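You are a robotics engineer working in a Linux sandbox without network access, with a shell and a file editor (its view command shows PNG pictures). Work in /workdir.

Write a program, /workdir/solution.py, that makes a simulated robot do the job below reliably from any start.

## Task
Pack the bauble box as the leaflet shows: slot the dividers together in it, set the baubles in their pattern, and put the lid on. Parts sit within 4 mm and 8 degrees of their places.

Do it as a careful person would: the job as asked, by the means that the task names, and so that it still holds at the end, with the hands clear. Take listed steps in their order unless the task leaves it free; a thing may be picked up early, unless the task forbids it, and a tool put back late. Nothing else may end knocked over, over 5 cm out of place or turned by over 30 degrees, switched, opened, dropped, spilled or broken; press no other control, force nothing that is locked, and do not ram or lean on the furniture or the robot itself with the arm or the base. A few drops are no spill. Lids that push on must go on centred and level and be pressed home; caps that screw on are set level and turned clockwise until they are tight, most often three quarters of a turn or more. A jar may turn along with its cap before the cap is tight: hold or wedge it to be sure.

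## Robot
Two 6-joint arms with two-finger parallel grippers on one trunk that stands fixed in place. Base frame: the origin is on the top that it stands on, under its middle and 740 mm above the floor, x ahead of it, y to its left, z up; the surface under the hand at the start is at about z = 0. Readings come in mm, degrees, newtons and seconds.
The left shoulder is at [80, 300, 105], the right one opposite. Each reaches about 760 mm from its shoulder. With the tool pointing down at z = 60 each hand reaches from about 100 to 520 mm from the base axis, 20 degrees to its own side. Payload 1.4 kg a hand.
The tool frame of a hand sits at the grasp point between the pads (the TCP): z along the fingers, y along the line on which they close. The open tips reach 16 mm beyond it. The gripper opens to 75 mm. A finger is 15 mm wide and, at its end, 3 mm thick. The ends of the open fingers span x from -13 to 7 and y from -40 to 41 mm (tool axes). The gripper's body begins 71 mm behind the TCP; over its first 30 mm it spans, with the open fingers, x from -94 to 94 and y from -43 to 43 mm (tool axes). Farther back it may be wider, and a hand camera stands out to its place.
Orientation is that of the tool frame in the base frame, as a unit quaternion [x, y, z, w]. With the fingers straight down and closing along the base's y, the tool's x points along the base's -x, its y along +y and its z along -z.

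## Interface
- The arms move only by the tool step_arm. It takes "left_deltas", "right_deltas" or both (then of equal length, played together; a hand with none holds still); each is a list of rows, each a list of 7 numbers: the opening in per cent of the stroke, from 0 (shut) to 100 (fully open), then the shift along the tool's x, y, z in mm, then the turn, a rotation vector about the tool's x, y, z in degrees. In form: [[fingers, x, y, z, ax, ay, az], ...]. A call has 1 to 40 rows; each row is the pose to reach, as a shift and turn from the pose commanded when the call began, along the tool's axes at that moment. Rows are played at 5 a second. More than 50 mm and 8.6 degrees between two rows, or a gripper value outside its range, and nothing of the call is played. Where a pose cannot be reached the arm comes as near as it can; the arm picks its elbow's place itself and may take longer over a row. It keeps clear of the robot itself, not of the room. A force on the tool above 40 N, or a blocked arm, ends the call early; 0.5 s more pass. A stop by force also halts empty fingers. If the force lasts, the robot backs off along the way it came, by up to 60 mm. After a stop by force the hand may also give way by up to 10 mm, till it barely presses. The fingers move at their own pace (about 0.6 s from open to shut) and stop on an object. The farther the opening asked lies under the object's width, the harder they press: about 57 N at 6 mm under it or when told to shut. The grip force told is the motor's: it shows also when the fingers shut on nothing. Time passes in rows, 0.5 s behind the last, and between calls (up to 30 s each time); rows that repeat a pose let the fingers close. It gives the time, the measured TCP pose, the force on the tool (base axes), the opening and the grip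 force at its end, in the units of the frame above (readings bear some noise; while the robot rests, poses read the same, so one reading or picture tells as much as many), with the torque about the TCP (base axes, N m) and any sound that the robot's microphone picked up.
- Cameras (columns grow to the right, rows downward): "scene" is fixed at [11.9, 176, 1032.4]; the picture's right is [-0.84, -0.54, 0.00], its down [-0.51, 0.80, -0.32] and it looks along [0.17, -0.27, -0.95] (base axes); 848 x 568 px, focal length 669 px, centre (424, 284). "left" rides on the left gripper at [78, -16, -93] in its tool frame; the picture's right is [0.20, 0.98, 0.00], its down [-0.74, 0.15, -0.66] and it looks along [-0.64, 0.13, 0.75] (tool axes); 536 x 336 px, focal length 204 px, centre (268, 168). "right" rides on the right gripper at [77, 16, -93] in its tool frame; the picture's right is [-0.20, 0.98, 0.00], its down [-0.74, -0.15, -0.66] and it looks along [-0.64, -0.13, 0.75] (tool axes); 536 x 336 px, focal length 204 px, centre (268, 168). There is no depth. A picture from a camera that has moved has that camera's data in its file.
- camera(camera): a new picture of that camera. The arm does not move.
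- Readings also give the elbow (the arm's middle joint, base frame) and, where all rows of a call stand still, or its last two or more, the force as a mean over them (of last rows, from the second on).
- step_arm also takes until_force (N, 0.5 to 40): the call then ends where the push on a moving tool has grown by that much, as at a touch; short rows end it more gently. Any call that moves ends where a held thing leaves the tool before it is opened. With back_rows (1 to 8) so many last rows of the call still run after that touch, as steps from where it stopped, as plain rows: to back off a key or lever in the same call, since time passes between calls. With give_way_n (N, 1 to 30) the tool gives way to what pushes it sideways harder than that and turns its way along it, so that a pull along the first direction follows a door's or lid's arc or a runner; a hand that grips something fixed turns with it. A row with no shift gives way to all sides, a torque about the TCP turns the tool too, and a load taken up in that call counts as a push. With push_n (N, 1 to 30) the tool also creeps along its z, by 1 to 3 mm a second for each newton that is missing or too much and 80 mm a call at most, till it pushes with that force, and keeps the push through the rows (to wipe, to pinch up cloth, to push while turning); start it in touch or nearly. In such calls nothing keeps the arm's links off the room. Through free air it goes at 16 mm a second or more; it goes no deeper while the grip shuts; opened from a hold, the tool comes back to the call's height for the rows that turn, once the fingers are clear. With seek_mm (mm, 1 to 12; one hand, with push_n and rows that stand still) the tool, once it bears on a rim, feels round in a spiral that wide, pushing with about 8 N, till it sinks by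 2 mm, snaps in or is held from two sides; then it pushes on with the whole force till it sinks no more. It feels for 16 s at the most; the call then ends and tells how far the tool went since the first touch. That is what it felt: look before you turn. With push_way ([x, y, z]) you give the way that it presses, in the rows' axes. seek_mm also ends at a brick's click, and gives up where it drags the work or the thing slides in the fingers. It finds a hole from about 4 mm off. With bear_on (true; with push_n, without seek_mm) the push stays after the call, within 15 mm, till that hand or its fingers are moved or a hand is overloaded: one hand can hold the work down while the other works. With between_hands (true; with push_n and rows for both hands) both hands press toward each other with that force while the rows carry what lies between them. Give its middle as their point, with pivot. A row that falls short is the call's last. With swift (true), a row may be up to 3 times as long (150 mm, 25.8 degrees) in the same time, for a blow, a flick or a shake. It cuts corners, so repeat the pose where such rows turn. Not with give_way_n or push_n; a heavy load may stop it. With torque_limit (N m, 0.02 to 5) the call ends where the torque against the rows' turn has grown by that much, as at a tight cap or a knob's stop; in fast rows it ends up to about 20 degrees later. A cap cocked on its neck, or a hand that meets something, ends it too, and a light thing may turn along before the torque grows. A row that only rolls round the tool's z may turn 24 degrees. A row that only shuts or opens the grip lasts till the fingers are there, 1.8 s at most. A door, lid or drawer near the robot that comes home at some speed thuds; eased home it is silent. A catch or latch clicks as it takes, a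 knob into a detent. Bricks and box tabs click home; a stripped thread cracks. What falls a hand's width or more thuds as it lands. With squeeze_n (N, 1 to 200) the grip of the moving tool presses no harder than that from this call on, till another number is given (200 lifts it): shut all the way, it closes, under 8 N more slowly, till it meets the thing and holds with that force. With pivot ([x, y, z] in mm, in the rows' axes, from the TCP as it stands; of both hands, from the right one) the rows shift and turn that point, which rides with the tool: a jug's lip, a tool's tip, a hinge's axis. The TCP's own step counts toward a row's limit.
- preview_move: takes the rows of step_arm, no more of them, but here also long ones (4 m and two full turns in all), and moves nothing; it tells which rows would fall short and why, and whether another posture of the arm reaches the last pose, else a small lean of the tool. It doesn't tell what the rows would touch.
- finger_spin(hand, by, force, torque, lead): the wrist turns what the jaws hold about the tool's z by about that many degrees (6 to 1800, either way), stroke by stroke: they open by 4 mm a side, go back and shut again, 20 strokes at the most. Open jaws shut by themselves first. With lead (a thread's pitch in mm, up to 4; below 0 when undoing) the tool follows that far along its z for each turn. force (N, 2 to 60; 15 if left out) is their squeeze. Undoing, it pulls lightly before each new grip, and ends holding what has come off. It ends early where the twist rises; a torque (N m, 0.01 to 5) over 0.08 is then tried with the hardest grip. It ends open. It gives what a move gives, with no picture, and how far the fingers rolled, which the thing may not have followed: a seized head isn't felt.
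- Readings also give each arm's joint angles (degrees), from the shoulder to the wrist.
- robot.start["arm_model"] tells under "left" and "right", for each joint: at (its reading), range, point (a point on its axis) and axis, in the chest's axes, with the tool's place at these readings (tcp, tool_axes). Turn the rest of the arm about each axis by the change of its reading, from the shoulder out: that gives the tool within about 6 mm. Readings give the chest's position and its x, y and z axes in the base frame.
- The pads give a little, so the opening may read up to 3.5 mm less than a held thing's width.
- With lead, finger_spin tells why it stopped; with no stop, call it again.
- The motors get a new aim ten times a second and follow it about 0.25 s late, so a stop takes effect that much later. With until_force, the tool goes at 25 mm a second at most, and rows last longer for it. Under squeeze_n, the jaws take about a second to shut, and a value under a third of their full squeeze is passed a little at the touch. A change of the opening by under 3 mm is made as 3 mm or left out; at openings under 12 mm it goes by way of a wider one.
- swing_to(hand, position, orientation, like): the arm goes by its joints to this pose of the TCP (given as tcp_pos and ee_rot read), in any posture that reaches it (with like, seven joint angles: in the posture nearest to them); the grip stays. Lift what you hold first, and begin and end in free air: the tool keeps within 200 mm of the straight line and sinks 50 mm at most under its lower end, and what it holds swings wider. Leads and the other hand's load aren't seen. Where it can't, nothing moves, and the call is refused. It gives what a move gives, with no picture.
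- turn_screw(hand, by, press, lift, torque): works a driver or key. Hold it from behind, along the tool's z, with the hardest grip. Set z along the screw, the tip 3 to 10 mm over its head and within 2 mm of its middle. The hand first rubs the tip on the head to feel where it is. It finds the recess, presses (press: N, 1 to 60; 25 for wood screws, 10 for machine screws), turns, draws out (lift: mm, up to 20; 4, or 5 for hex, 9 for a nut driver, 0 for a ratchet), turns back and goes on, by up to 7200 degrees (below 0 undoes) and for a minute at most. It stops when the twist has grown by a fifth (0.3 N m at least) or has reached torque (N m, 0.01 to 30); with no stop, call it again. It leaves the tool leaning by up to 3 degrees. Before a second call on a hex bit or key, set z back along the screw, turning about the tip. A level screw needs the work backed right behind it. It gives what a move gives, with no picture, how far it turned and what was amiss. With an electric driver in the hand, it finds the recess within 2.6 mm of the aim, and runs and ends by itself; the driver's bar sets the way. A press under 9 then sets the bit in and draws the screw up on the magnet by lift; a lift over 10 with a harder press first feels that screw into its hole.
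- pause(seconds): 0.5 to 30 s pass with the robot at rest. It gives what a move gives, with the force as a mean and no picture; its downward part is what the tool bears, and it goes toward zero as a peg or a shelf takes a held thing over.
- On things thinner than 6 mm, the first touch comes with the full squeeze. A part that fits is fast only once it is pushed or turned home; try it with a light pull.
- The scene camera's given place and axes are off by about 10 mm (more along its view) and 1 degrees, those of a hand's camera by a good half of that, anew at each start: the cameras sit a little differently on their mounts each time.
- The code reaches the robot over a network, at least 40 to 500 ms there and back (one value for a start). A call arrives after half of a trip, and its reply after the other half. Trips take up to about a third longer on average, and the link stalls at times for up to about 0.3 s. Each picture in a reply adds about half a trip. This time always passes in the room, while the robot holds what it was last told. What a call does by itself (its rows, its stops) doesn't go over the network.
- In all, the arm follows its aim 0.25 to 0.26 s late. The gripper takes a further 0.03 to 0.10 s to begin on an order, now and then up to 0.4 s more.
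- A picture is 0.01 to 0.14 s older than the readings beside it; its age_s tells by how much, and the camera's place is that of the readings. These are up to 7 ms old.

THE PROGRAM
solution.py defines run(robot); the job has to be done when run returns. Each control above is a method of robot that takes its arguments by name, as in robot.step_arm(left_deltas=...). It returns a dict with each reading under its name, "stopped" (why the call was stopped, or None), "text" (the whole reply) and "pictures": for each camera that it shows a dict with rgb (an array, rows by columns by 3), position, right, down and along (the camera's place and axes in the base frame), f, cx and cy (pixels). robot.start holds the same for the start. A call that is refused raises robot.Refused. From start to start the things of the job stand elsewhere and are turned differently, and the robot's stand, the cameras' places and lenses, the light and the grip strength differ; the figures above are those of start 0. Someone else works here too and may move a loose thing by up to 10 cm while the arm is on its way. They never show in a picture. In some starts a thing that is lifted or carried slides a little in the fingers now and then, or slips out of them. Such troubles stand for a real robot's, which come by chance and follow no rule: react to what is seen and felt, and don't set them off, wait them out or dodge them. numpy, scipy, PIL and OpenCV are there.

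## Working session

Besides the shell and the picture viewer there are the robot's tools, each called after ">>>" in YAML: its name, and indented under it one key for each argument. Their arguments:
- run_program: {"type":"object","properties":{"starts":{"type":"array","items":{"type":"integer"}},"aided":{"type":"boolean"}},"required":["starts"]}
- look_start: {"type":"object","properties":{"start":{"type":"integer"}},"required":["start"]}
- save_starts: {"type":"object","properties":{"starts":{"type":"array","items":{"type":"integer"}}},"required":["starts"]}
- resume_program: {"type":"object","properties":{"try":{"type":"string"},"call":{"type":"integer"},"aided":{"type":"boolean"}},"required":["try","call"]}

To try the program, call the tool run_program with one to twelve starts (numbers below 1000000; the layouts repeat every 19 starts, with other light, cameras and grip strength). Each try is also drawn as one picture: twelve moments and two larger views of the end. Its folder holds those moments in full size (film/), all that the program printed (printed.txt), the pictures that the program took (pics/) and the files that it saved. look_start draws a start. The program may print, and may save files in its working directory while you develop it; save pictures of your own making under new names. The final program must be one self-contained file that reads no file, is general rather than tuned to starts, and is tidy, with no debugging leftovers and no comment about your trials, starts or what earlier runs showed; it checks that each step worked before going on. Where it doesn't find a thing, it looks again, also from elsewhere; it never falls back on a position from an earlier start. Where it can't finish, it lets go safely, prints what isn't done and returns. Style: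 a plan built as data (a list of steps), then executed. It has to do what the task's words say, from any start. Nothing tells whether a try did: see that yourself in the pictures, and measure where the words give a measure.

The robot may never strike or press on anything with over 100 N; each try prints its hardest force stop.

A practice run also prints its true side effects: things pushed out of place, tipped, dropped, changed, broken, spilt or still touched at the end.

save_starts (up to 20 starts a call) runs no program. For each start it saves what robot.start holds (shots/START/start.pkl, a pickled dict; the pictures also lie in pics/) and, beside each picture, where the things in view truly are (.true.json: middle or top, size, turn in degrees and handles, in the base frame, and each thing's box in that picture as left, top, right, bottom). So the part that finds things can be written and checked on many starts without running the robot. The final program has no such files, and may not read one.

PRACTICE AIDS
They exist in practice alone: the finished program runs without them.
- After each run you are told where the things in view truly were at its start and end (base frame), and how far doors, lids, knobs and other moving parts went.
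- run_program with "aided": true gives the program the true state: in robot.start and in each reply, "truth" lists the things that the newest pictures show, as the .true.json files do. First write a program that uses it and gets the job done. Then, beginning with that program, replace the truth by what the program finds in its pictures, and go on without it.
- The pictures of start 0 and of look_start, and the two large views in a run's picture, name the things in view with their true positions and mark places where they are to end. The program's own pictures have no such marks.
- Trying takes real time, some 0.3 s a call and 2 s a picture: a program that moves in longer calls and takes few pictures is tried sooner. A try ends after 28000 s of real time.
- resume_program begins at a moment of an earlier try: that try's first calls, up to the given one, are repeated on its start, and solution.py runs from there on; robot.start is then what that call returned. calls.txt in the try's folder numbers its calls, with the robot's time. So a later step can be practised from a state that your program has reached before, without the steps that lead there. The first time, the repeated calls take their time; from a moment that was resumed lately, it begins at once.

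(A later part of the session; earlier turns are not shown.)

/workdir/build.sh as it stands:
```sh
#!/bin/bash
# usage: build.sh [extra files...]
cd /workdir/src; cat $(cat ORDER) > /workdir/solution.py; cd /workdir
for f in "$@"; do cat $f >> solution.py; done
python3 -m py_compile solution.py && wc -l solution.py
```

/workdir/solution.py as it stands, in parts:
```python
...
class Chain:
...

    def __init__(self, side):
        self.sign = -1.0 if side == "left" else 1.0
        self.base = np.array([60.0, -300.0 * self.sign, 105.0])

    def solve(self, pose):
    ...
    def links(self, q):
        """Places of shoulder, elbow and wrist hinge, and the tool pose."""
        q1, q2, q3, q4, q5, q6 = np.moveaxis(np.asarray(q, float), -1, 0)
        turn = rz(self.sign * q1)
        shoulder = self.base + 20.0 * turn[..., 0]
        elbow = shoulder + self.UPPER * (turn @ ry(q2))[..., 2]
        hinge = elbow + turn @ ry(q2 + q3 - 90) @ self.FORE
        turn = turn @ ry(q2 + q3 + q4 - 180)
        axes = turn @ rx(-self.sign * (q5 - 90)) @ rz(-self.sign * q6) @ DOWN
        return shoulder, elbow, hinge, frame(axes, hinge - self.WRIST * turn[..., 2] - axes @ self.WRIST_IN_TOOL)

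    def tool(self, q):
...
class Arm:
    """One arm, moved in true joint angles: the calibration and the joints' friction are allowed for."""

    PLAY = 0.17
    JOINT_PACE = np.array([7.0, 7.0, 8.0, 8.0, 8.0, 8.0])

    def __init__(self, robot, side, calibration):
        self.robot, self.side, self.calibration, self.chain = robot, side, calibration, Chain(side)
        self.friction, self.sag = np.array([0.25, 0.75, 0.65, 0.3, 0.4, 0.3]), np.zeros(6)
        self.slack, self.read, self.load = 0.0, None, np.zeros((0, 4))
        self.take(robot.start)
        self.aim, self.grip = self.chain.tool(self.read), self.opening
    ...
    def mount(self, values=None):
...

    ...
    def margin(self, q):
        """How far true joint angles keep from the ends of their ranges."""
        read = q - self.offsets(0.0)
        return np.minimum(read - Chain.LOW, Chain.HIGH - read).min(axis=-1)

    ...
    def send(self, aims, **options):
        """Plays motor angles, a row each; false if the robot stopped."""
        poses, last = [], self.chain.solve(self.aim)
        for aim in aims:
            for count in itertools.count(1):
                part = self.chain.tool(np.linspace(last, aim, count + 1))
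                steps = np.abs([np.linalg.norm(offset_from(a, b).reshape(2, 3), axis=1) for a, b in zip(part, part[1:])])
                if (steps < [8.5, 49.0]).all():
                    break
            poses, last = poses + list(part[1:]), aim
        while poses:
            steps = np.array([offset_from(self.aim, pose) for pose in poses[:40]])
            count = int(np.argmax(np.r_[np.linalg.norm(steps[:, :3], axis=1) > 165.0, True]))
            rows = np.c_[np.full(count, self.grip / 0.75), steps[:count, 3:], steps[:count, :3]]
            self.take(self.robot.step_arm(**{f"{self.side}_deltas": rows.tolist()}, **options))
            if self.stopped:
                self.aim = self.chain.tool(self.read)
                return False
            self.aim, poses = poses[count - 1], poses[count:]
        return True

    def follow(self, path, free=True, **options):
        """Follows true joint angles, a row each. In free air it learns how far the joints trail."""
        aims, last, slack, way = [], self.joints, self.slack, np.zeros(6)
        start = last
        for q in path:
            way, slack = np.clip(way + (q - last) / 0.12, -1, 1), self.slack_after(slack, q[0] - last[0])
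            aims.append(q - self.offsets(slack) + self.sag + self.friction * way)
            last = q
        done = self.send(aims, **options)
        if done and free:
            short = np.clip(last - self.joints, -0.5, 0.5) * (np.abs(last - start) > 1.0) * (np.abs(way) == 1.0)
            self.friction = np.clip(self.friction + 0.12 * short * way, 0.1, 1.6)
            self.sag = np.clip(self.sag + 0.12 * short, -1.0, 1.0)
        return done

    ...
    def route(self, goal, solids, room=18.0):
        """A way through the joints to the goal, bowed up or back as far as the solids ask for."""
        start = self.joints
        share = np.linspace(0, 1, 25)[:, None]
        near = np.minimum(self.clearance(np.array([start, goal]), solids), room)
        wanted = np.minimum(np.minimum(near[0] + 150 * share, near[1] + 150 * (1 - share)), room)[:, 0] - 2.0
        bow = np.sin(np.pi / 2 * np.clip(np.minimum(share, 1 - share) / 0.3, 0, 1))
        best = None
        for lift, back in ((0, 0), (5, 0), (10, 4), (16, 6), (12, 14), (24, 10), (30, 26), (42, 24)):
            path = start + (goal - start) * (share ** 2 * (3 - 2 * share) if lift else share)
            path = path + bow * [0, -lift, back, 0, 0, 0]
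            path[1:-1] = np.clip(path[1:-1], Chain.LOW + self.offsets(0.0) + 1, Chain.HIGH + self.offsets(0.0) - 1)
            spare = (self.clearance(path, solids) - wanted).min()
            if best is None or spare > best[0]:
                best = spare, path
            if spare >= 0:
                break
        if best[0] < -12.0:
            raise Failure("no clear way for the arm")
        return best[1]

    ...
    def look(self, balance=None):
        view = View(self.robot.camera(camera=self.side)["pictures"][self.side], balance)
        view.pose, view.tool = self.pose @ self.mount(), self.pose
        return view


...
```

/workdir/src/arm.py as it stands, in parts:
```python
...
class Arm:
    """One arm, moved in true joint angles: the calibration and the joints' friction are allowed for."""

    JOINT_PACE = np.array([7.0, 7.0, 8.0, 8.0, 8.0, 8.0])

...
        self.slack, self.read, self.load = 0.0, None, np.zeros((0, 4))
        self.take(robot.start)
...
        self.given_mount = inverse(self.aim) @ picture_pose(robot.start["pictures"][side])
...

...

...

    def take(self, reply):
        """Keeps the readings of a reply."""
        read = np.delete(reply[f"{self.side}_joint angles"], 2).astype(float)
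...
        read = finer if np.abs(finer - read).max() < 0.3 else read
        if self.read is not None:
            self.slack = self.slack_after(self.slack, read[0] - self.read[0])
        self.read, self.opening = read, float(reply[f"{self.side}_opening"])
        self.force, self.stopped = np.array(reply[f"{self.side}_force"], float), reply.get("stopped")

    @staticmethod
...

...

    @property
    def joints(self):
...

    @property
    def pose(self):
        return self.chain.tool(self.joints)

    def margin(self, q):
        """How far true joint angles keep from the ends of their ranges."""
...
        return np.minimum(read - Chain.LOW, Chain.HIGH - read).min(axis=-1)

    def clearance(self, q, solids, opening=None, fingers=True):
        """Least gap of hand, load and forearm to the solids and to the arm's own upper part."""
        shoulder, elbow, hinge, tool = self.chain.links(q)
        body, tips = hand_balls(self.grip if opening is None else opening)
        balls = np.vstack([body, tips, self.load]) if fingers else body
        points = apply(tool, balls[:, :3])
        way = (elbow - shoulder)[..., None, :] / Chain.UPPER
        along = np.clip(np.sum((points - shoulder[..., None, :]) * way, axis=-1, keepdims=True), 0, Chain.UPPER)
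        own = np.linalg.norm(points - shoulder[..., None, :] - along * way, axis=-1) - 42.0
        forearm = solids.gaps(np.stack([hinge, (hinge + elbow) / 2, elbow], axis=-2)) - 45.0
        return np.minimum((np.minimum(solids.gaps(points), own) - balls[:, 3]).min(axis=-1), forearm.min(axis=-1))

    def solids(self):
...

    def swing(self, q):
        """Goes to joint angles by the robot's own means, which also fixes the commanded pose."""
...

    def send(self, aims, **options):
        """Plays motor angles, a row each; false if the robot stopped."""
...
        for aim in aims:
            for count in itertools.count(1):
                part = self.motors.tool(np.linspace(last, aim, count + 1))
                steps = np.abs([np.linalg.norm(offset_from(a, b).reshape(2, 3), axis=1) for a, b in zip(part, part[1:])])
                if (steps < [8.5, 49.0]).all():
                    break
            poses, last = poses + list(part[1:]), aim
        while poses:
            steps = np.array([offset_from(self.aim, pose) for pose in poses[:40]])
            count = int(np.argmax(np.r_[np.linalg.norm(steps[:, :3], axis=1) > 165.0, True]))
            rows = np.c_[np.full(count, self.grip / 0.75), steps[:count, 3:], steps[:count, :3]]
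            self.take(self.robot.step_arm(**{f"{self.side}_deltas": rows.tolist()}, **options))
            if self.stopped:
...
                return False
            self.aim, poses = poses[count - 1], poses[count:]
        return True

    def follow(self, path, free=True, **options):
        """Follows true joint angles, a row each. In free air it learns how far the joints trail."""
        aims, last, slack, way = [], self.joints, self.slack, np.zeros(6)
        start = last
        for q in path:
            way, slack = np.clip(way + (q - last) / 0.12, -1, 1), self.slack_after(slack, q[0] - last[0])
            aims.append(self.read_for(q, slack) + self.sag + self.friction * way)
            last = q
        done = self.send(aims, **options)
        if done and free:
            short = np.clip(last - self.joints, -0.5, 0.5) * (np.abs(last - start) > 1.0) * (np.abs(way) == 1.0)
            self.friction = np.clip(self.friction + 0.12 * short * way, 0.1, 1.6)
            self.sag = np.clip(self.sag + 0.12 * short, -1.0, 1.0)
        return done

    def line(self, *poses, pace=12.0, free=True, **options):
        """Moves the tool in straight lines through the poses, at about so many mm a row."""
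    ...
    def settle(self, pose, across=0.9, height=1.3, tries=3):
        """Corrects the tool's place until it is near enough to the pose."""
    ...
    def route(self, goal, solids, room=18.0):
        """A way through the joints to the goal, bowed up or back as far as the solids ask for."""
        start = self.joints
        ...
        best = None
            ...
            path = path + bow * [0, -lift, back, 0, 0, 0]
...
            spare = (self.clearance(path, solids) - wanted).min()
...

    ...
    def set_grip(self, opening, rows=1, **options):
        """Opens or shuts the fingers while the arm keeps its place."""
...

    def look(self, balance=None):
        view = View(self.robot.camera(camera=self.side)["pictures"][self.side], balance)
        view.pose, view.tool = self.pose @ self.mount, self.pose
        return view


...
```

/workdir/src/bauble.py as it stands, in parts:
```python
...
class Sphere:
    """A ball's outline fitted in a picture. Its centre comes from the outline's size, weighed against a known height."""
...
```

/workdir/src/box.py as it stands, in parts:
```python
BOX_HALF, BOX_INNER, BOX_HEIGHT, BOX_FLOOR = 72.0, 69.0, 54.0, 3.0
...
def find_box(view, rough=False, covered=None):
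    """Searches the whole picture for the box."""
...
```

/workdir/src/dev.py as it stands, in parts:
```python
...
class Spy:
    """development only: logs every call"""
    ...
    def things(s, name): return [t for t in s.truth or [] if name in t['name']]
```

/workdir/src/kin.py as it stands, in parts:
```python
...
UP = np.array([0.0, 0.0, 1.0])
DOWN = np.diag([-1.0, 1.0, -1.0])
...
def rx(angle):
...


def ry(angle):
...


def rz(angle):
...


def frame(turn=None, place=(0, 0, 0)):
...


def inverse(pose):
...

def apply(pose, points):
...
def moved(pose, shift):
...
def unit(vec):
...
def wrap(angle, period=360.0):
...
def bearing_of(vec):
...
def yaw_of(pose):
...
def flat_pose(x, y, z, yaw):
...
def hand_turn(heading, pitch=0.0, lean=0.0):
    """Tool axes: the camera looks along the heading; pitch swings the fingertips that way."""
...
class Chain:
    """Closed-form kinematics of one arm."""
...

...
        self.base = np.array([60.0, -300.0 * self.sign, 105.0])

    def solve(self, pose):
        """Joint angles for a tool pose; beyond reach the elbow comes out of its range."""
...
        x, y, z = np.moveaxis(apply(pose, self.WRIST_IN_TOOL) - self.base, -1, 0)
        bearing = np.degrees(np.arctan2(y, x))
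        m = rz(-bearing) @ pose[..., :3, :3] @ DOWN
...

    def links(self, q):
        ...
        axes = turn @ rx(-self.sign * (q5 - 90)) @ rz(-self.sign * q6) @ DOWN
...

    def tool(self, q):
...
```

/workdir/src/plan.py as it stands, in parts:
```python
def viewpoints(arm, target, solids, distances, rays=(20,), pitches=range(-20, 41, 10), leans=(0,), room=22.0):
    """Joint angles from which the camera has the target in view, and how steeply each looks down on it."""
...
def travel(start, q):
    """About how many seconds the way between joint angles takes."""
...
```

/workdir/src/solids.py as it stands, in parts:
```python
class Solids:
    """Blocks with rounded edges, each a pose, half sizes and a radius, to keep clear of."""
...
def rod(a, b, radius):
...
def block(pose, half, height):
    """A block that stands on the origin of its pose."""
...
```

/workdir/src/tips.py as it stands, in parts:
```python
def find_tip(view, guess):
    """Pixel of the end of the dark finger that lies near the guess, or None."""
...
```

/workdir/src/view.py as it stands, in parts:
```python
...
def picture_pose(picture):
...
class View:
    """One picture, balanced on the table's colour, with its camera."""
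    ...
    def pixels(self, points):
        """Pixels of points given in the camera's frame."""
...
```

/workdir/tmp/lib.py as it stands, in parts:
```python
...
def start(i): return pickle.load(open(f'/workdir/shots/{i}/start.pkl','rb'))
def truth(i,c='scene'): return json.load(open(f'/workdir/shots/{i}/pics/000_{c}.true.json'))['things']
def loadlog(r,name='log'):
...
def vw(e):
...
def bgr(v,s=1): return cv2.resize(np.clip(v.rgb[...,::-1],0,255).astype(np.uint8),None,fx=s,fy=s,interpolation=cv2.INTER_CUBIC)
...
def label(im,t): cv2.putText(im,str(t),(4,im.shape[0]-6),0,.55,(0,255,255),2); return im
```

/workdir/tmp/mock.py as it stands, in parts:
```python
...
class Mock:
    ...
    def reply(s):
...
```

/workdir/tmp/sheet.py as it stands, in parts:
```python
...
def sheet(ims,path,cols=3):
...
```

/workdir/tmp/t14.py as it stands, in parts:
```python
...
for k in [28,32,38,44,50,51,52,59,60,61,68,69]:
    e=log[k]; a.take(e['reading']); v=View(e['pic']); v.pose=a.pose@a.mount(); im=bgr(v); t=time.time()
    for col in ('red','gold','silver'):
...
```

```bash
cd /workdir; python3 - <<'EOF'
import re
s=open('src/kin.py').read()
s=s.replace('''    def __init__(self, side):
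        self.sign = -1.0 if side == "left" else 1.0
        self.base = np.array([60.0, -300.0 * self.sign, 105.0])
''','''    def __init__(self, side, stand=np.eye(4)):
        self.sign, self.stand = -1.0 if side == "left" else 1.0, stand
        self.base = np.array([60.0, -300.0 * self.sign, 105.0])
''')
s=s.replace('''        x, y, z = np.moveaxis(apply(pose, self.WRIST_IN_TOOL) - self.base, -1, 0)
''','''        pose = inverse(self.stand) @ pose
        x, y, z = np.moveaxis(apply(pose, self.WRIST_IN_TOOL) - self.base, -1, 0)
''')
s=s.replace('''        return shoulder, elbow, hinge, frame(axes, hinge - self.WRIST * turn[..., 2] - axes @ self.WRIST_IN_TOOL)
''','''        tool = frame(axes, hinge - self.WRIST * turn[..., 2] - axes @ self.WRIST_IN_TOOL)
        turn, shift = self.stand[:3, :3].T, self.stand[:3, 3]
        return shoulder @ turn + shift, elbow @ turn + shift, hinge @ turn + shift, self.stand @ tool
''')
open('src/kin.py','w').write(s)
EOF
cat > src/calib.py <<'EOF'


FINGER_END = np.array([5.7, 1.7, 16.0])


class Errors:
    """How an arm truly stands for its readings; the values may be a stack of guesses."""

    SPREAD = np.r_[[0.8, 1.0, 1.0, 2.5, 2.0, 2.0], [0.5] * 3, [6.0] * 3, 0.4, 0.6, 15.0, 8.0, 6.0, 0.06, 0.25]
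    PLAY = 0.17

    def __init__(self, values, motors, given_mount):
        self.values, self.motors = values, motors
        turn = rx(values[..., 6]) @ ry(values[..., 7]) @ rz(values[..., 8])
        self.mount = frame(given_mount[:3, :3] @ turn, given_mount[:3, 3] + values[..., 9:12])
        turn = rx(values[..., 12]) @ ry(values[..., 13] - 1.1)
        self.stand = frame(turn, motors.base + values[..., 14:17]) @ frame(None, -motors.base)

    def offsets(self, q, slack=0.0):
        """True minus read joint angles: a constant part, the links' flex under their weight and the gears' play."""
        q2, q3, q4, q5 = np.moveaxis(np.radians(q)[..., 1:5], -1, 0)
        tilt, none = np.sin(q2 + q3 + q4), 0.0 * q2
        flex = np.stack([none, 0.4 + 0.32 * np.sin(q2), 0.9 * np.sin(q2 + q3 - 0.25) - 0.5,
                         0.35 * tilt + 0.15 * np.tanh(tilt / 0.1), 0.7 * np.cos(q5), none], axis=-1)
        play = (self.PLAY + self.values[..., 17:18]) * slack * np.eye(6)[0]
        return self.values[..., :6] + (1.0 + self.values[..., 18:19]) * flex + play

    def tool(self, read, slack=0.0):
        return self.stand @ self.motors.tool(read + self.offsets(read, slack))


class Calibration:
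    """Least squares for both arms' errors, from their fingertips and from views of the box."""

    COUNT = len(Errors.SPREAD)

    def __init__(self):
        self.spread = np.tile(Errors.SPREAD, 2)
        self.values, self.prior = np.zeros(2 * self.COUNT), np.zeros(2 * self.COUNT)
        self.sightings, self.cost, self.arms = [], 0.0, []

    def slots(self, arm):
        return np.arange(self.COUNT) + (0 if arm.side == "left" else self.COUNT)

    def enrol(self, arm):
        """Straight ahead of its shoulder, an arm's readings tell the tool's place well."""
        self.arms.append(arm)
        places = [arm.motors.base + offset for offset in ([200, 0, -55], [390, 0, -55], [300, 0, 35])]
        reads = [arm.motors.solve(frame(DOWN, place)) for place in places]

        def misses_of(values):
            errors = arm.errors_for(values)
            return np.hstack([errors.tool(read)[:, :3, 3] - place for read, place in zip(reads, places)]) / 1.6

        self.add(self.slots(arm), misses_of, np.inf)

    def add(self, slots, misses_of, gate):
        """Takes in a sighting, given as a function from values to scaled misses, if it goes with the others."""
        sightings, values = self.sightings + [(slots, misses_of)], self.values.copy()
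        for _ in range(4):
            total, pull = np.diag(self.spread ** -2.0), (values - self.prior) / self.spread ** 2
            cost = (values - self.prior) @ pull
            for where, function in sightings:
                miss = function(values[where] + np.vstack([np.zeros(len(where)), 0.01 * np.eye(len(where))]))
                slope = (miss[1:] - miss[0]) / 0.01
                total[np.ix_(where, where)] += slope @ slope.T
                pull[where] += slope @ miss[0]
                cost += miss[0] @ miss[0]
            step = np.linalg.solve(total, pull)
            values, cost = values - step, cost - step @ pull
            if np.abs(step).max() < 0.3:
                break
        if cost - self.cost > gate:
            return False
        self.sightings, self.values, self.cost, self.covariance = sightings, values, cost, np.linalg.inv(total)
        for arm in self.arms:
            arm.correct(values[self.slots(arm)])
        return True

    def see_tips(self, arm, view):
        """Learns the camera's mount from the fingertips in a picture; gives how many it took."""
        taken, centre, f = 0, view.centre, view.f
        for side in (-1, 1):
            end = (FINGER_END + [0, arm.opening / 2, 0]) * [1, side, 1]
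            pixel = find_tip(view, view.pixels(apply(inverse(arm.mount), end)))

            def misses_of(values, end=end, pixel=pixel):
                seen = apply(inverse(arm.errors_for(values).mount), end)
                return (centre + f * seen[:, :2] / seen[:, 2:] - pixel) / 0.5

            taken += pixel is not None and self.add(self.slots(arm), misses_of, 20.0)
        return taken

    def see_box(self, arm, fit):
        """Learns from a view of the box. A view that doesn't go with the last ones counts as a moved box."""
        back, turn = inverse(fit.pose), fit.pose[:3, :3].T
        carry = np.block([[turn, np.zeros((3, 3))], [np.radians(np.cross(back[:3, 3], turn.T).T), turn]])
        noise = fit.covariance + carry @ np.diag([0.14] * 3 + [0.45] * 3) ** 2 @ carry.T
        scale, read, slack, yaw = np.linalg.inv(np.linalg.cholesky(noise)), arm.read, arm.slack, yaw_of(fit.place)

        def misses_of(values):
            errors = arm.errors_for(values[:, :-3])
            box = frame(rz(yaw + wrap(values[:, -1] - yaw, 90.0)), np.c_[values[:, -3:-1], np.zeros(len(values))])
            change = back @ inverse(errors.tool(read, slack) @ errors.mount) @ box
            turns = np.degrees(change[:, [2, 0, 1], [1, 2, 0]] - change[:, [1, 2, 0], [2, 0, 1]]) / 2
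            return np.c_[turns, change[:, :3, 3]] @ scale.T

        count = len(self.values)
        if count > 2 * self.COUNT and self.add(np.r_[self.slots(arm), count - 3:count], misses_of, 30.0):
            return True
        self.values, self.prior = (np.r_[old, fit.place[:2, 3], yaw] for old in (self.values, self.prior))
        self.spread = np.r_[self.spread, 200.0, 200.0, 40.0]
        if not self.add(np.r_[self.slots(arm), count:count + 3], misses_of, 20.0):
            self.values, self.prior, self.spread = self.values[:count], self.prior[:count], self.spread[:count]
        return False
EOF
python3 - <<'EOF'
s=open('/workdir/src/arm.py').read()
a=s.index('    PLAY = 0.17'); b=s.index('    def clearance(')
s=s[:a]+'''    JOINT_PACE = np.array([7.0, 7.0, 8.0, 8.0, 8.0, 8.0])

    def __init__(self, robot, side):
        self.robot, self.side, self.motors = robot, side, Chain(side)
        self.friction, self.sag = np.array([0.25, 0.65, 0.6, 0.3, 0.4, 0.3]), np.zeros(6)
        self.slack, self.read, self.load = 0.0, None, np.zeros((0, 4))
        self.take(robot.start)
        self.aim, self.grip = self.motors.tool(self.read), self.opening
        self.given_mount = inverse(self.aim) @ picture_pose(robot.start["pictures"][side])
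        self.correct(np.zeros(len(Errors.SPREAD)))

    def errors_for(self, values):
        return Errors(values, self.motors, self.given_mount)

    def correct(self, values):
        self.errors = self.errors_for(values)
        self.chain, self.mount = Chain(self.side, self.errors.stand), self.errors.mount

    def take(self, reply):
        """Keeps the readings of a reply."""
        read = np.delete(reply[f"{self.side}_joint angles"], 2).astype(float)
        finer = self.motors.solve(frame(self.motors.tool(read)[:3, :3], reply[f"{self.side}_tcp_pos"]))
        read = finer if np.abs(finer - read).max() < 0.3 else read
        if self.read is not None:
            self.slack = self.slack_after(self.slack, read[0] - self.read[0])
        self.read, self.opening = read, float(reply[f"{self.side}_opening"])
        self.force, self.stopped = np.array(reply[f"{self.side}_force"], float), reply.get("stopped")

    @staticmethod
    def slack_after(slack, turn):
        return float(np.clip(slack - turn / Errors.PLAY, -1.0, 1.0))

    def read_for(self, q, slack=0.0):
        """The readings at true joint angles."""
        return q - self.errors.offsets(q - self.errors.offsets(q), slack)

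    @property
    def joints(self):
        return self.read + self.errors.offsets(self.read, self.slack)

    @property
    def pose(self):
        return self.chain.tool(self.joints)

    def margin(self, q):
        """How far true joint angles keep from the ends of their ranges."""
        read = self.read_for(q)
        return np.minimum(read - Chain.LOW, Chain.HIGH - read).min(axis=-1)

'''+s[b:]
s=s.replace('''        read = q - self.offsets(0.0)
        self.aim = self.chain.tool(read)''','''        read = self.read_for(q)
        self.aim = self.motors.tool(read)''')
s=s.replace("poses, last = [], self.chain.solve(self.aim)","poses, last = [], self.motors.solve(self.aim)")
s=s.replace("part = self.chain.tool(np.linspace","part = self.motors.tool(np.linspace")
s=s.replace("self.aim = self.chain.tool(self.read)\n                return False","self.aim = self.motors.tool(self.read)\n                return False")
s=s.replace("aims.append(q - self.offsets(slack) + self.sag","aims.append(self.read_for(q, slack) + self.sag")
s=s.replace("path[1:-1] = np.clip(path[1:-1], Chain.LOW + self.offsets(0.0) + 1, Chain.HIGH + self.offsets(0.0) - 1)","path[1:-1] += np.clip(self.read_for(path[1:-1]), Chain.LOW + 1, Chain.HIGH - 1) - self.read_for(path[1:-1])")
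s=s.replace("self.pose @ self.mount(), self.pose","self.pose @ self.mount, self.pose")
open('/workdir/src/arm.py','w').write(s)
for f in ('plan','dev'):
    s=open(f'/workdir/src/{f}.py').read().replace('.mount()','.mount'); open(f'/workdir/src/{f}.py','w').write(s)
EOF
cat > tmp/t21.py <<'EOF'
from lib import *
import time
class R: pass
for run,st in ((9,12),(909,5)):
  D=pickle.load(open(f'tmp/cal{run}.pkl','rb')); L=loadlog(run)
  for n in (0,2,4,6,8):
    r=R(); r.start=start(st); cal=Calibration(); arms={s:Arm(r,s) for s in ('left','right')}; t=time.time()
    for a in arms.values():
        a.given_mount=[d for d in D if d['side']==a.side][0]['given']
        cal.enrol(a); nt=cal.see_tips(a,View(r.start['pictures'][a.side]))
    acc=[]
    for s,a in arms.items():
        for d in [d for d in D if d['side']==s and d['box']][:n]:
            a.read,a.slack=d['read'],d['slack']; F=R(); F.pose,F.covariance=d['box'][:2]; F.place=a.pose@a.mount@F.pose
            acc.append(int(cal.see_box(a,F)))
    out=[]
    for s,a in arms.items():
        E=[]
        for d in D:
            if d['side']!=s: continue
            a.read,a.slack=d['read'],d['slack']; C=a.pose@a.mount
            for seen,true,col,doubt in d['balls']:
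                if np.linalg.norm(seen)>330: continue
                ray=C[:3,:3]@unit(seen); E.append(C[:3,3]+ray*(true[2]-C[2,3])/ray[2]-true)
        E=np.array(E)[:,:2]; out.append(f"{s} n={len(E)} mean {E.mean(0)} sd {E.std(0)}")
    print(run,n,nt,acc,'cost %.0f'%cal.cost,*out,'%.2fs'%(time.time()-t))
  print(cal.values[:38].reshape(2,-1)); print(np.sqrt(np.diag(cal.covariance))[:38].reshape(2,-1))
EOF
python3 tmp/t21.py
```

```text
9 0 1 [] cost 6 left n=22 mean [-1.78  9.1 ] sd [2.46 3.82] right n=36 mean [2.67 3.29] sd [4.55 2.77] 0.09s
9 2 1 [0, 1, 1, 1] cost 13 left n=22 mean [-0.08 -0.86] sd [0.41 0.33] right n=36 mean [-0.11 -0.54] sd [0.63 0.51] 0.10s
9 4 1 [0, 1, 1, 1, 1, 1, 1, 1] cost 17 left n=22 mean [ 0.49 -0.78] sd [0.64 0.54] right n=36 mean [ 0.12 -0.36] sd [0.67 0.45] 0.12s
9 6 1 [0, 1, 1, 1, 1, 1, 1, 1, 1, 1, 1, 1] cost 21 left n=22 mean [ 0.64 -1.07] sd [0.55 0.51] right n=36 mean [ 0.01 -0.45] sd [0.71 0.46] 0.17s
9 8 1 [0, 1, 1, 1, 1, 1, 1, 1, 1, 1, 1, 1, 1, 1, 1, 1] cost 26 left n=22 mean [ 0.8  -1.05] sd [0.49 0.48] right n=36 mean [-0.02 -0.49] sd [0.74 0.49] 0.20s
[[ 0.3   0.08 -0.5  -0.83  1.71  0.75 -0.16 -0.13  0.63 10.96 -1.99 -6.39 -0.21  0.24 -4.1  -2.63 -0.91 -0.01  0.04]
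 [ 0.22  0.56  0.15  1.08  0.24 -1.22  0.12 -0.07 -0.03 -5.63 -2.48  1.96  0.13 -0.34  6.7   0.41 -1.45 -0.02 -0.06]]
[[0.19 0.17 0.37 0.35 0.07 0.28 0.08 0.2  0.21 0.27 0.6  0.39 0.13 0.16 1.01 1.19 1.58 0.03 0.18]
 [0.15 0.26 0.28 0.25 0.08 0.39 0.08 0.27 0.3  0.29 0.77 0.54 0.19 0.17 1.06 1.   1.26 0.03 0.19]]
909 0 1 [] cost 1 left n=15 mean [0.58 1.89] sd [0.68 1.56] right n=33 mean [ -0.45 -17.54] sd [6.34 4.85] 0.06s
909 2 1 [0, 1, 1, 1] cost 12 left n=15 mean [ 0.78 -1.56] sd [0.75 0.54] right n=33 mean [-0.07  0.91] sd [0.67 0.75] 0.09s
909 4 1 [0, 1, 1, 1, 1, 1, 1, 1] cost 18 left n=15 mean [ 0.47 -1.76] sd [0.82 0.62] right n=33 mean [0.18 0.7 ] sd [0.56 0.53] 0.11s
909 6 1 [0, 1, 1, 1, 1, 1, 1, 1, 1, 1, 1, 1] cost 28 left n=15 mean [-0.08 -1.61] sd [0.74 0.67] right n=33 mean [0.11 0.61] sd [0.47 0.45] 0.18s
909 8 1 [0, 1, 1, 1, 1, 1, 1, 1, 1, 1, 1, 1, 1, 1, 1, 1] cost 38 left n=15 mean [-0.06 -1.28] sd [0.68 0.59] right n=33 mean [0.28 0.49] sd [0.39 0.34] 0.22s
[[  0.22   0.32  -0.29   0.19   0.57  -0.87  -0.23   0.18   0.52   2.78  -4.98  -0.37  -0.24  -0.07   1.05  -0.67  -1.74  -0.02  -0.02]
 [  0.3    0.17   0.15  -4.53   0.65   1.91   0.44   0.34   0.07  -2.77  -4.95   3.38   0.3    0.1  -16.93  -1.77   2.39  -0.03  -0.08]]
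[[0.18 0.22 0.27 0.23 0.08 0.29 0.08 0.19 0.21 0.3  0.53 0.39 0.15 0.19 1.04 1.19 1.08 0.04 0.18]
 [0.16 0.24 0.35 0.31 0.07 0.39 0.08 0.26 0.29 0.29 0.77 0.5  0.16 0.16 1.09 1.14 1.49 0.04 0.19]]
```

```bash
cd /workdir
cat > tmp/t22.py <<'EOF'
from lib import *
for i in range(19):
    T=start(i).get('truth') or truth(i)
    names={t['name'] for t in T}
    b=[t for t in T if t['name']=='bauble box']
    s=f"{i:2d} box "+(f"{b[0]['centre'][0]:.0f},{b[0]['centre'][1]:.0f},{b[0]['yaw']:.0f}" if b else '-')
    for t in T:
        if t['name'].endswith('bauble'): s+=f" {t['name'][0]}({t['centre'][0]:.0f},{t['centre'][1]:.0f},{t['centre'][2]:.0f}|{t['tilt']:.0f})"
    print(s)
print([t for t in truth(0) if 'divider' in t['name'] or 'lid' in t['name'] or 'silver' in t['name']][:8])
EOF
python3 tmp/t22.py
```

```text
 0 box 242,-104,54 s(171,-332,21|0) g(131,-252,21|0) g(182,-399,21|0) g(360,-393,33|0) g(301,-264,33|0) r(299,-328,33|0) r(363,-265,33|0) r(298,-392,33|0) r(361,-329,33|0)
 1 box 302,149,-137 s(233,-162,33|0) g(169,-42,21|0) g(135,-190,21|0) g(357,-167,33|0) g(300,-36,33|0) r(297,-100,33|0) r(362,-39,33|0) r(295,-164,33|0) r(359,-103,33|0)
 2 box 325,198,-97 s(155,-77,21|0) g(142,0,21|0) g(154,93,21|0) g(364,-117,33|0) g(294,7,33|0) r(298,-57,33|0) r(433,104,17|119) r(302,-121,33|0) r(360,-53,33|0)
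 3 box 392,55,-60 s(152,-143,21|0) g(140,-64,21|0) g(375,-233,33|0) g(311,-106,33|0) r(373,-105,33|0) r(313,-234,33|0) r(459,-322,17|119)
 4 box 340,195,-63 s(144,10,21|0) g(167,-87,21|0) g(167,71,21|0) g(363,-121,33|0) g(301,7,33|0) r(423,108,17|119) r(363,7,33|0) r(301,-121,33|0) r(363,-57,33|0)
 5 box 352,47,83 s(135,-336,17|119) g(164,-188,21|0) g(230,-220,33|0) g(354,-284,33|0) g(292,-156,33|0) r(292,-220,33|0) r(354,-156,33|0) r(292,-284,33|0) r(354,-220,33|0)
 6 box 308,183,79 s(142,-9,21|0) g(147,-98,21|0) g(153,56,21|0) g(302,-172,17|119) g(292,44,33|0) r(292,-20,33|0) r(354,44,33|0) r(292,-84,33|0) r(354,-20,33|0)
 7 box 317,126,-9 s(166,-232,21|0) g(137,-165,21|0) g(169,-57,21|0) g(354,-184,33|0) g(292,-56,33|0) r(446,-264,18|90) r(291,-123,33|28) r(292,-184,33|0) r(354,-120,33|0)
 8 box 350,145,-93 s(164,-152,21|0) g(135,-7,21|0) g(166,-81,21|0) g(354,-184,33|0) g(292,-56,33|0) r(292,-120,33|0) r(354,-56,33|0) r(292,-184,33|0) r(354,-120,33|0)
 9 box 277,138,124 s(132,-198,21|0) g(158,-131,21|0) g(137,-58,21|0) g(406,-264,17|119) g(297,-48,33|0) r(298,-112,33|0) r(359,-48,33|0) r(298,-176,33|0) r(360,-112,33|0)
10 box 291,159,156 s(116,-158,21|0) g(180,-56,33|0) g(113,-43,21|0) g(242,-56,33|0) r(403,-276,17|119) r(354,29,18|90) r(242,-184,33|0) r(304,-120,33|0)
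11 box 261,35,75 s(142,-327,21|0) g(230,-156,33|0) g(156,-201,21|0) g(354,-284,33|0) g(292,-156,33|0) r(292,-220,33|0) r(449,-61,17|119) r(292,-284,33|0) r(394,-387,17|119)
12 box 272,119,-51 s(136,-201,17|119) g(152,-32,21|0) g(145,-114,21|0) g(470,-273,18|90) g(292,-56,33|0) r(292,-120,33|0) r(354,-56,33|0) r(292,-184,33|0) r(354,-120,33|0)
13 box 341,234,111 s(172,-94,21|0) g(162,-29,21|0) g(239,-61,33|0) g(363,-123,33|0) g(300,4,33|0) r(301,-60,33|0) r(362,5,33|0) r(301,-124,33|0) r(363,-59,33|0)
14 box 326,212,29 s(234,-118,33|0) g(166,-8,21|0) g(146,-119,21|0) g(358,-116,33|0) g(295,11,33|0) r(296,-53,33|0) r(357,12,33|0) r(296,-117,33|0) r(358,-52,33|0)
15 box 369,133,-171 s(148,-163,21|0) g(243,-45,33|0) g(187,-31,21|0) g(362,-178,33|0) g(305,-48,33|0) r(302,-112,33|0) r(367,-50,33|0) r(329,-269,17|119) r(399,-274,17|119)
16 box 270,130,58 s(116,-161,21|0) g(192,-35,33|0) g(97,3,21|0) g(254,-33,33|0) r(256,-97,33|0) r(316,-31,33|0) r(258,-161,33|0) r(318,-95,33|0)
17 box 271,139,-17 s(173,-160,21|0) g(146,-232,21|0) g(153,-26,21|0) g(468,34,17|119) g(292,-56,33|0) r(325,32,17|119) r(354,-56,33|0) r(379,-276,17|119) r(354,-120,33|0)
18 box 321,178,-162 s(180,-134,33|0) g(124,-29,21|0) g(97,-102,21|0) g(304,-134,33|0) g(239,-68,33|29) r(297,-228,17|119) r(304,-6,33|0) r(242,-134,33|0) r(304,-70,33|0)
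[{'name': 'red divider', 'centre': [421.0, 176.0, 26.0], 'size': [137.0, 3.0, 40.0], 'yaw': -87.0, 'tilt': 0, 'foot_top_z': [6.0, 46.0], 'box': [169, 310, 229, 391]}, {'name': 'red divider', 'centre': [469.0, 178.0, 26.0], 'size': [137.0, 3.0, 40.0], 'yaw': -87.0, 'tilt': 0, 'foot_top_z': [6.0, 46.0], 'box': [146, 296, 204, 373]}, {'name': 'green divider', 'centre': [419.0, -330.0, 26.0], 'size': [137.0, 3.0, 40.0], 'yaw': -91.0, 'tilt': 0, 'foot_top_z': [6.0, 46.0], 'box': [360, 82, 407, 144]}, {'name': 'green divider', 'centre': [467.0, -331.0, 26.0], 'size': [137.0, 3.0, 40.0], 'yaw': -91.0, 'tilt': 0, 'foot_top_z': [6.0, 46.0], 'box': [337, 75, 382, 130]}, {'name': 'silver bauble', 'centre': [171.0, -332.0, 21.0], 'size': [36.0, 36.0, 42.0], 'yaw': 88.0, 'tilt': 0, 'foot_top_z': [0.0, 42.0], 'box': [496, 170, 518, 193]}, {'name': 'window lid', 'centre': [267.0, 188.0, 37.0], 'size': [151.0, 151.0, 42.0], 'yaw': -67.0, 'tilt': 0, 'foot_top_z': [16.0, 58.0], 'box': [213, 353, 338, 473]}]
```

```bash
cd /workdir; cat > src/world.py <<'EOF'


ALL_BELOW = 64.0
PARKED = np.array([-40.0, -15.0, 100.0, 70.0, 90.0, 0.0])


class World:
    """The arms, and what is known of the things on the table."""

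    def __init__(self, robot):
        self.robot, self.calibration = robot, Calibration()
        self.arms = {side: Arm(robot, side) for side in ("left", "right")}
        self.box, self.leaflet_foot, self.views = None, 450.0, []
        for arm in self.arms.values():
            self.calibration.enrol(arm)
            self.calibration.see_tips(arm, View(robot.start["pictures"][arm.side]))

    def other(self, arm):
        return self.arms["left" if arm.side == "right" else "right"]

    def fixtures(self):
        return [block(frame(None, [300, 0, -100]), (900, 900), 100), rod([0, 0, 0], [-20, 0, 700], 45),
                block(frame(ry(18), [self.leaflet_foot + 10, 100, 0]), (10, 450), 290),
                rod([60, -300, 0], [60, -300, 110], 55), rod([60, 300, 0], [60, 300, 110], 55)]

    def overhead(self, arm):
        """What an arm keeps clear of on its way above the table."""
        return Solids(self.fixtures() + [block(frame(), (900, 900), ALL_BELOW)] + self.other(arm).solids())

    def park(self, arm):
        if np.abs(arm.joints - PARKED).max() > 5.0:
            arm.go(PARKED, self.overhead(arm))

    def go(self, arm, goal, **options):
        """Takes an arm through free air, with the other one out of its way."""
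        self.park(self.other(arm))
        arm.go(goal, self.overhead(arm), **options)

    def calibrate(self):
        for arm in self.arms.values():
            arm.swing(arm.joints)
        for arm in self.arms.values():
            self.park(self.other(arm))
            done, taken = [], 0
            places = iter([(320, 60), (300, 200), (300, -100), (200, 60), (400, 60)] * 2)
            for distance in (380, 200, 300, 220, 260, 200, 330, 240, 300, 200):
                target = np.r_[next(places), BOX_HEIGHT] if self.box is None else self.box[:3, 3] + BOX_HEIGHT * UP
                q, slant = viewpoints(arm, target, self.overhead(arm), [380] if self.box is None else [distance, distance + 90],
                                      leans=(-20, 0, 20))
                if not len(q):
                    continue
                novelty = np.min([np.linalg.norm((q - old) * [1, 1, 1, 0.7, 1, 0.4], axis=1) for old in done], axis=0) if done else 0.0
                goal = q[np.argmax(np.minimum(novelty, 55.0) - 0.6 * slant - 6.0 * travel(arm.joints, q))]
                self.go(arm, goal)
                view = arm.look()
                self.views.append(view)
                self.calibration.see_tips(arm, view)
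                fit = find_box(view, rough=True)
                if fit is not None:
                    done.append(goal)
                    taken += self.calibration.see_box(arm, fit)
                    self.box = levelled(arm.pose @ arm.mount @ fit.pose)
                    if taken >= (3 if arm.side == "left" else 4):
                        break


def levelled(pose, z=0.0):
    return flat_pose(pose[0, 3], pose[1, 3], z, yaw_of(pose))
EOF
echo "kin.py view.py fit.py box.py tips.py calib.py bauble.py solids.py arm.py plan.py world.py" > src/ORDER
cat > tmp/e2.py <<'EOF'
def run(robot):
    robot = Spy(robot); W = World(robot); robot.arms = W.arms; T = robot.truth
    W.leaflet_foot = max(t['centre'][0] for t in T if 'divider' in t['name']) + 40
    W.calibrate(); print('cal', robot.t, robot.pics, W.box[:2, 3], yaw_of(W.box), [t['centre'] for t in robot.things('box')])
    a = W.arms['right']
    B = [t for t in T if t['name'].endswith('bauble') and t['tilt'] == 0]
    B.sort(key=lambda t: -t['centre'][1])
    for k, (t, pitch, tip) in enumerate(zip(B, (20, 35, 20, 35), (17.0, 17.0, 15.0, 18.5))):
        c = np.array(t['centre']) - [0, 0, 3]; col = t['name'].split()[0]
        R = hand_turn(bearing_of(c - a.chain.base), pitch)
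        def at(c, R=R): return frame(R, c + tip * UP - R @ [1.5, 0, 15.0])
        a.grip = 30; W.go(a, moved(at(c), 60 * UP)); robot.tag = f'pre{k}'; v = a.look()
        if col != 'silver':
            s = Sphere(v, c, col, height=c[2]); print(col, c, 'seen', s.centre - c, s.free - c); c = s.centre
        a.line(moved(at(c), 14 * UP)); a.settle(moved(at(c), 14 * UP), .6); robot.tag = f'near{k}'; a.look()
        a.grip = 22; a.line(at(c), pace=6, free=False); print(' down', a.pose[:3, 3] - at(c)[:3, 3]); a.settle(at(c), .8, .8); print(' down', a.pose[:3, 3] - at(c)[:3, 3])
        robot.tag = f'down{k}'; a.look()
        a.set_grip(0, squeeze_n=12); print(' opening', a.opening); robot.tag = f'shut{k}'; a.look()
        a.line(moved(a.pose, 60 * UP)); robot.tag = f'up{k}'; v = a.look()
        me = min(robot.things('bauble'), key=lambda t: np.linalg.norm(np.array(t['centre']) - a.pose[:3, 3])); print(' up', a.opening, me['centre'], me['tilt'], a.pose[:3, 3])
        if a.opening < 4: a.set_grip(30); continue
        g = apply(W.box, [[-25, -25, 21], [25, 25, 21], [25, -25, 21], [-25, 25, 21]][k])
        R = hand_turn(bearing_of(g - a.chain.base), pitch); G = at(g, R)
        if a.margin(a.chain.solve(moved(G, 60 * UP))) < 0: g = c; G = at(c); print('back')
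        W.go(a, moved(G, 60 * UP)); robot.tag = f'over{k}'; a.look()
        a.line(moved(G, 8 * UP)); a.settle(moved(G, 8 * UP), .6); a.line(G, pace=5, free=False); print(' put', a.pose[:3, 3] - G[:3, 3])
        a.set_grip(18); a.line(moved(G, 60 * UP)); robot.tag = f'left{k}'; a.look()
        me = min(robot.things('bauble'), key=lambda t: np.linalg.norm(np.array(t['centre']) - g)); print(' left', np.array(me['centre']) - g, me['tilt'], robot.t)
    W.park(a)
EOF
./build.sh src/dev.py tmp/e2.py; cat tmp/mock.py | head -60
```

```text
1116 solution.py
"""kinematic stand-in: no pictures, exact joints"""
from lib import *
class Mock:
    class Refused(Exception): pass
    def __init__(s,i):
        s.start=start(i); s.start['truth']=truth(i); s.t=0; s.ch={k:Chain(k) for k in('left','right')}
        s.T={k:s.ch[k].tool(np.delete(s.start[k+'_joint angles'],2)) for k in s.ch}; s.o={k:75. for k in s.ch}
    def reply(s):
        r=dict(t=s.t,stopped=None,text='')
        for k in s.ch: r.update({k+'_joint angles':np.insert(s.ch[k].solve(s.T[k]),2,0),k+'_tcp_pos':s.T[k][:3,3],k+'_opening':s.o[k],k+'_force':[0,0,0]})
        return r
    def swing_to(s,hand,position,orientation,like):
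        s.T[hand]=frame(Rotation.from_quat(orientation).as_matrix(),position); s.t+=1.5; return s.reply()
    def step_arm(s,**kw):
        for k in s.ch:
            rows=kw.get(k+'_deltas')
            if rows:
                assert len(rows)<=40
                P=[s.T[k]]+[s.T[k]@twist(np.r_[r[4:],r[1:4]]) for r in rows]
                for a,b in zip(P,P[1:]):
                    o=offset_from(a,b); assert np.linalg.norm(o[:3])<8.6 and np.linalg.norm(o[3:])<50,o
                s.T[k]=P[-1]; s.o[k]=rows[-1][0]*.75; s.t+=.2*len(rows)+.7
        return s.reply()
    def camera(s,camera): s.t+=.3; return dict(pictures=s.start['pictures'],truth=s.start['truth'],text='')
```

>>> run_program:
  starts: [8,13]
  aided: true

```text
start 8: the program ran to its end; ended at 176 s after 106 calls; force stops 0; side effects: none; picture: runs/010_start8/film.png
truly, at the start (base frame, mm): bauble box middle [350.0, 145.0, 27.0], turned -93.0 degrees; red divider middle [407.0, 364.0, 26.0], turned -93.0 degrees; red divider middle [455.0, 361.0, 26.0], turned -93.0 degrees; green divider middle [412.0, -120.0, 26.0], turned -90.0 degrees; green divider middle [460.0, -120.0, 26.0], turned -90.0 degrees; silver bauble middle [164.0, -152.0, 21.0], turned -4.0 degrees; gold bauble middle [135.0, -7.0, 21.0], turned -165.0 degrees; gold bauble middle [166.0, -81.0, 21.0], turned -167.0 degrees; gold bauble middle [354.0, -184.0, 33.0], turned -90.0 degrees; gold bauble middle [292.0, -56.0, 33.0], turned -90.0 degrees; red bauble middle [292.0, -120.0, 33.0], turned -90.0 degrees; red bauble middle [354.0, -56.0, 33.0], turned -90.0 degrees; red bauble middle [292.0, -184.0, 33.0], turned -90.0 degrees; red bauble middle [354.0, -120.0, 33.0], turned -90.0 degrees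; window lid middle [267.0, 396.0, 37.0], turned -150.0 degrees; parts board middle [335.0, 368.0, 8.0], turned -93.0 degrees
truly, at the end (base frame, mm): bauble box middle [351.0, 145.0, 27.0], turned -93.0 degrees; red divider middle [407.0, 364.0, 26.0], turned -93.0 degrees; red divider middle [455.0, 361.0, 26.0], turned -93.0 degrees; green divider middle [412.0, -120.0, 26.0], turned -90.0 degrees; green divider middle [460.0, -120.0, 26.0], turned -90.0 degrees; gold bauble middle [326.0, 125.0, 25.0], turned 178.0 degrees; gold bauble middle [167.0, -11.0, 17.0], turned -176.0 degrees; gold bauble middle [354.0, -184.0, 33.0], turned -90.0 degrees; gold bauble middle [376.0, 170.0, 25.0], turned -81.0 degrees; red bauble middle [292.0, -120.0, 33.0], turned -90.0 degrees; red bauble middle [355.0, -56.0, 33.0], turned -92.0 degrees; red bauble middle [292.0, -184.0, 33.0], turned -90.0 degrees; red bauble middle [354.0, -120.0, 33.0], turned -90.0 degrees; window lid middle [267.0, 396.0, 37.0], turned -150.0 degrees; parts board middle [335.0, 368.0, 8.0], turned -93.0 degrees; parts board middle [340.0, -120.0, 8.0], turned -90.0 degrees
cal 49.1 8 [350.8 144.8] -2.731730044748643 [[350.0, 145.0, 27.0], [607.0, 73.0, 133.0]]
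gold [135.  -7.  18.] seen [ 0.7 -3.4  0.5] [ 0.2 -4.6  2.4]
 down [ 0.4  0.  -0.2]
 down [ 0.4  0.  -0.2]
 opening 8.0
 up 8.0 [137.0, -3.0, 82.0] 0 [135.9 -11.2 114. ]
 put [0.3 0.3 5.3]
 left [1.4 4.  4. ] 0 79.9
gold [292. -56.  30.] seen [-0.  -2.7  1.1] [-1.9 -4.1  3.4]
 down [0.7 2.4 1.3]
 down [0.6 1.  1.4]
 opening 12.4
 up 7.5 [292.0, -56.0, 93.0] 0 [289.6 -60.2 125.6]
 put [1.6 2.7 7.4]
 left [-0.9  1.4  4. ] 0 117.8
red [354. -56.  30.] seen [ 1.3 -0.7  0.1] [ 1.1 -0.8  0.5]
 down [-0.1 -0.1  2.9]
 down [-0.1 -0.1  2.8]
 opening 7.5
 up 7.5 [355.0, -56.0, 90.0] 2 [352.  -59.  123.9]
back
 put [0.2 0.5 6.4]
 left [-0.3  0.7  2.9] 0 150.4
gold [166. -81.  18.] seen [ 0.8 -4.2  1. ] [-0.4 -6.   3.2]
 down [-0.2  0.3 -1.2]
 down [-0.6  0.  -0.3]
 opening 2.1
 up 0.0 [164.0, -152.0, 21.0] 0 [163.6 -90.1 113. ]

start 13: the program ran to its end; ended at 136 s after 111 calls; force stops 0; side effects: none; picture: runs/010_start13/film.png
truly, at the start (base frame, mm): bauble box middle [341.0, 234.0, 27.0], turned 111.0 degrees; red divider middle [429.0, 470.0, 26.0], turned -87.0 degrees; red divider middle [477.0, 473.0, 26.0], turned -87.0 degrees; green divider middle [421.0, -59.0, 26.0], turned -89.0 degrees; green divider middle [469.0, -58.0, 26.0], turned -89.0 degrees; silver bauble middle [172.0, -94.0, 21.0], turned -64.0 degrees; gold bauble middle [162.0, -29.0, 21.0], turned -62.0 degrees; gold bauble middle [239.0, -61.0, 33.0], turned -89.0 degrees; gold bauble middle [363.0, -123.0, 33.0], turned -89.0 degrees; gold bauble middle [300.0, 4.0, 33.0], turned -89.0 degrees; red bauble middle [301.0, -60.0, 33.0], turned -89.0 degrees; red bauble middle [362.0, 5.0, 33.0], turned -89.0 degrees; red bauble middle [301.0, -124.0, 33.0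], turned -89.0 degrees; red bauble middle [363.0, -59.0, 33.0], turned -89.0 degrees; window lid middle [269.0, 558.0, 33.0], turned -75.0 degrees; parts board middle [357.0, 466.0, 8.0], turned -87.0 degrees
truly, at the end (base frame, mm): bauble box middle [341.0, 234.0, 27.0], turned 111.0 degrees; red divider middle [429.0, 470.0, 26.0], turned -87.0 degrees; red divider middle [477.0, 473.0, 26.0], turned -87.0 degrees; green divider middle [421.0, -59.0, 26.0], turned -89.0 degrees; green divider middle [469.0, -58.0, 26.0], turned -89.0 degrees; silver bauble middle [172.0, -94.0, 21.0], turned -64.0 degrees; gold bauble middle [190.0, -43.0, 19.0], turned -110.0 degrees; gold bauble middle [239.0, -61.0, 33.0], turned -89.0 degrees; gold bauble middle [363.0, -123.0, 33.0], turned -89.0 degrees; gold bauble middle [303.0, 4.0, 34.0], turned -85.0 degrees; red bauble middle [301.0, -60.0, 33.0], turned -89.0 degrees; red bauble middle [362.0, 3.0, 33.0], turned -90.0 degrees; red bauble middle [301.0, -124.0, 33.0], turned -89.0 degrees; red bauble middle [361.0, -61.0, 33.0], turned -93.0 degrees; window lid middle [269.0, 558.0, 33.0], turned -75.0 degrees; parts board middle [357.0, 466.0, 8.0], turned -87.0 degrees
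cal 45.5 8 [341.2 234.2] 20.732441068553285 [[341.0, 234.0, 27.0]]
red [362.   5.  30.] seen [ 0.2 -0.1  0.2] [-0.5 -0.4  1.3]
 down [0.6 0.3 1.8]
 down [0.2 0.5 1.2]
 opening 7.7
 up 7.7 [364.0, 6.0, 92.0] 3 [361.2   4.5 126. ]
back
 put [0.6 0.7 5.1]
 left [-0.2 -1.9  2.8] 0 69.9
gold [300.   4.  30.] seen [0.  0.1 1.1] [-2.  -1.5  3.6]
 down [1.1 1.3 1.5]
 down [0.9 1.2 1.8]
 opening 12.7
 up 7.7 [301.0, 5.0, 90.0] 4 [296.9   0.8 124.7]
back
 put [1.6 2.5 5.9]
 left [ 3.  -0.1  2.9] 16 89.5
gold [162. -29.  18.] seen [-0.7 -1.4  0.9] [-1.9 -3.1  3.8]
 down [0.6 0.1 1.5]
 down [-0.1  0.5  1.4]
 opening 7.9
 up 7.9 [163.0, -26.0, 81.0] 1 [159.8 -32.6 113.5]
back
 put [0.2 1.7 4.6]
 left [ 28.7 -12.6   0.1] 85 112.4
red [363. -59.  30.] seen [0.4 0.4 0.5] [-0.8 -0.2  1.9]
 down [2.8 2.2 2. ]
 down [2.5 1.9 2.1]
 opening 7.4
 up 7.4 [364.0, -58.0, 92.0] 3 [361.9 -58.9 126.7]
back
 put [2.1 1.7 5. ]
 left [-2.4 -2.4  2.5] 3 132.5
```

```bash
cd /workdir; mv runs/010_start13 runs/910_start13; cat tmp/sheet.py; python3 - <<'EOF'
import sys; sys.path.insert(0,'tmp')
from lib import *
L=loadlog(10); print([(k,e['tag']) for k,e in enumerate(L)])
ims=[label(bgr(vw(e))[0:300,108:428].copy(),f"{k} {e['tag']}") for k,e in enumerate(L) if k>=8]
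sheet(ims[:25],'tmp/s.png',5)
EOF
```

```text
import pickle,sys,cv2,numpy as np
def sheet(ims,path,cols=3):
    h=max(i.shape[0] for i in ims);w=max(i.shape[1] for i in ims)
    rows=-(-len(ims)//cols)
    out=np.zeros((rows*h,cols*w,3),np.uint8)
    for k,i in enumerate(ims): out[k//cols*h:k//cols*h+i.shape[0],k%cols*w:k%cols*w+i.shape[1]]=i
    cv2.imwrite(path,out)
if __name__=='__main__':
    from lib import loadlog
    log=loadlog(int(sys.argv[1]))
    sel=eval(sys.argv[2]) if len(sys.argv)>2 else range(len(log))
    sc=float(sys.argv[3]) if len(sys.argv)>3 else 1
    ims=[]
    for k in sel:
        e=log[k]; im=cv2.resize(e['pic']['rgb'][...,::-1],(int(536*sc),int(336*sc)),interpolation=cv2.INTER_CUBIC if e['cam']!='scene' else cv2.INTER_AREA)
        cv2.putText(im,f"{k} {e['tag']}",(4,im.shape[0]-6),0,.6,(0,255,255),2); ims.append(im)
    sheet(ims,'/workdir/tmp/s.png',int(sys.argv[4]) if len(sys.argv)>4 else 3)
[(0, ''), (1, ''), (2, ''), (3, ''), (4, ''), (5, ''), (6, ''), (7, ''), (8, 'pre0'), (9, 'near0'), (10, 'down0'), (11, 'shut0'), (12, 'up0'), (13, 'over0'), (14, 'left0'), (15, 'pre1'), (16, 'near1'), (17, 'down1'), (18, 'shut1'), (19, 'up1'), (20, 'over1'), (21, 'left1'), (22, 'pre2'), (23, 'near2'), (24, 'down2'), (25, 'shut2'), (26, 'up2'), (27, 'over2'), (28, 'left2'), (29, 'pre3'), (30, 'near3'), (31, 'down3'), (32, 'shut3'), (33, 'up3')]
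```

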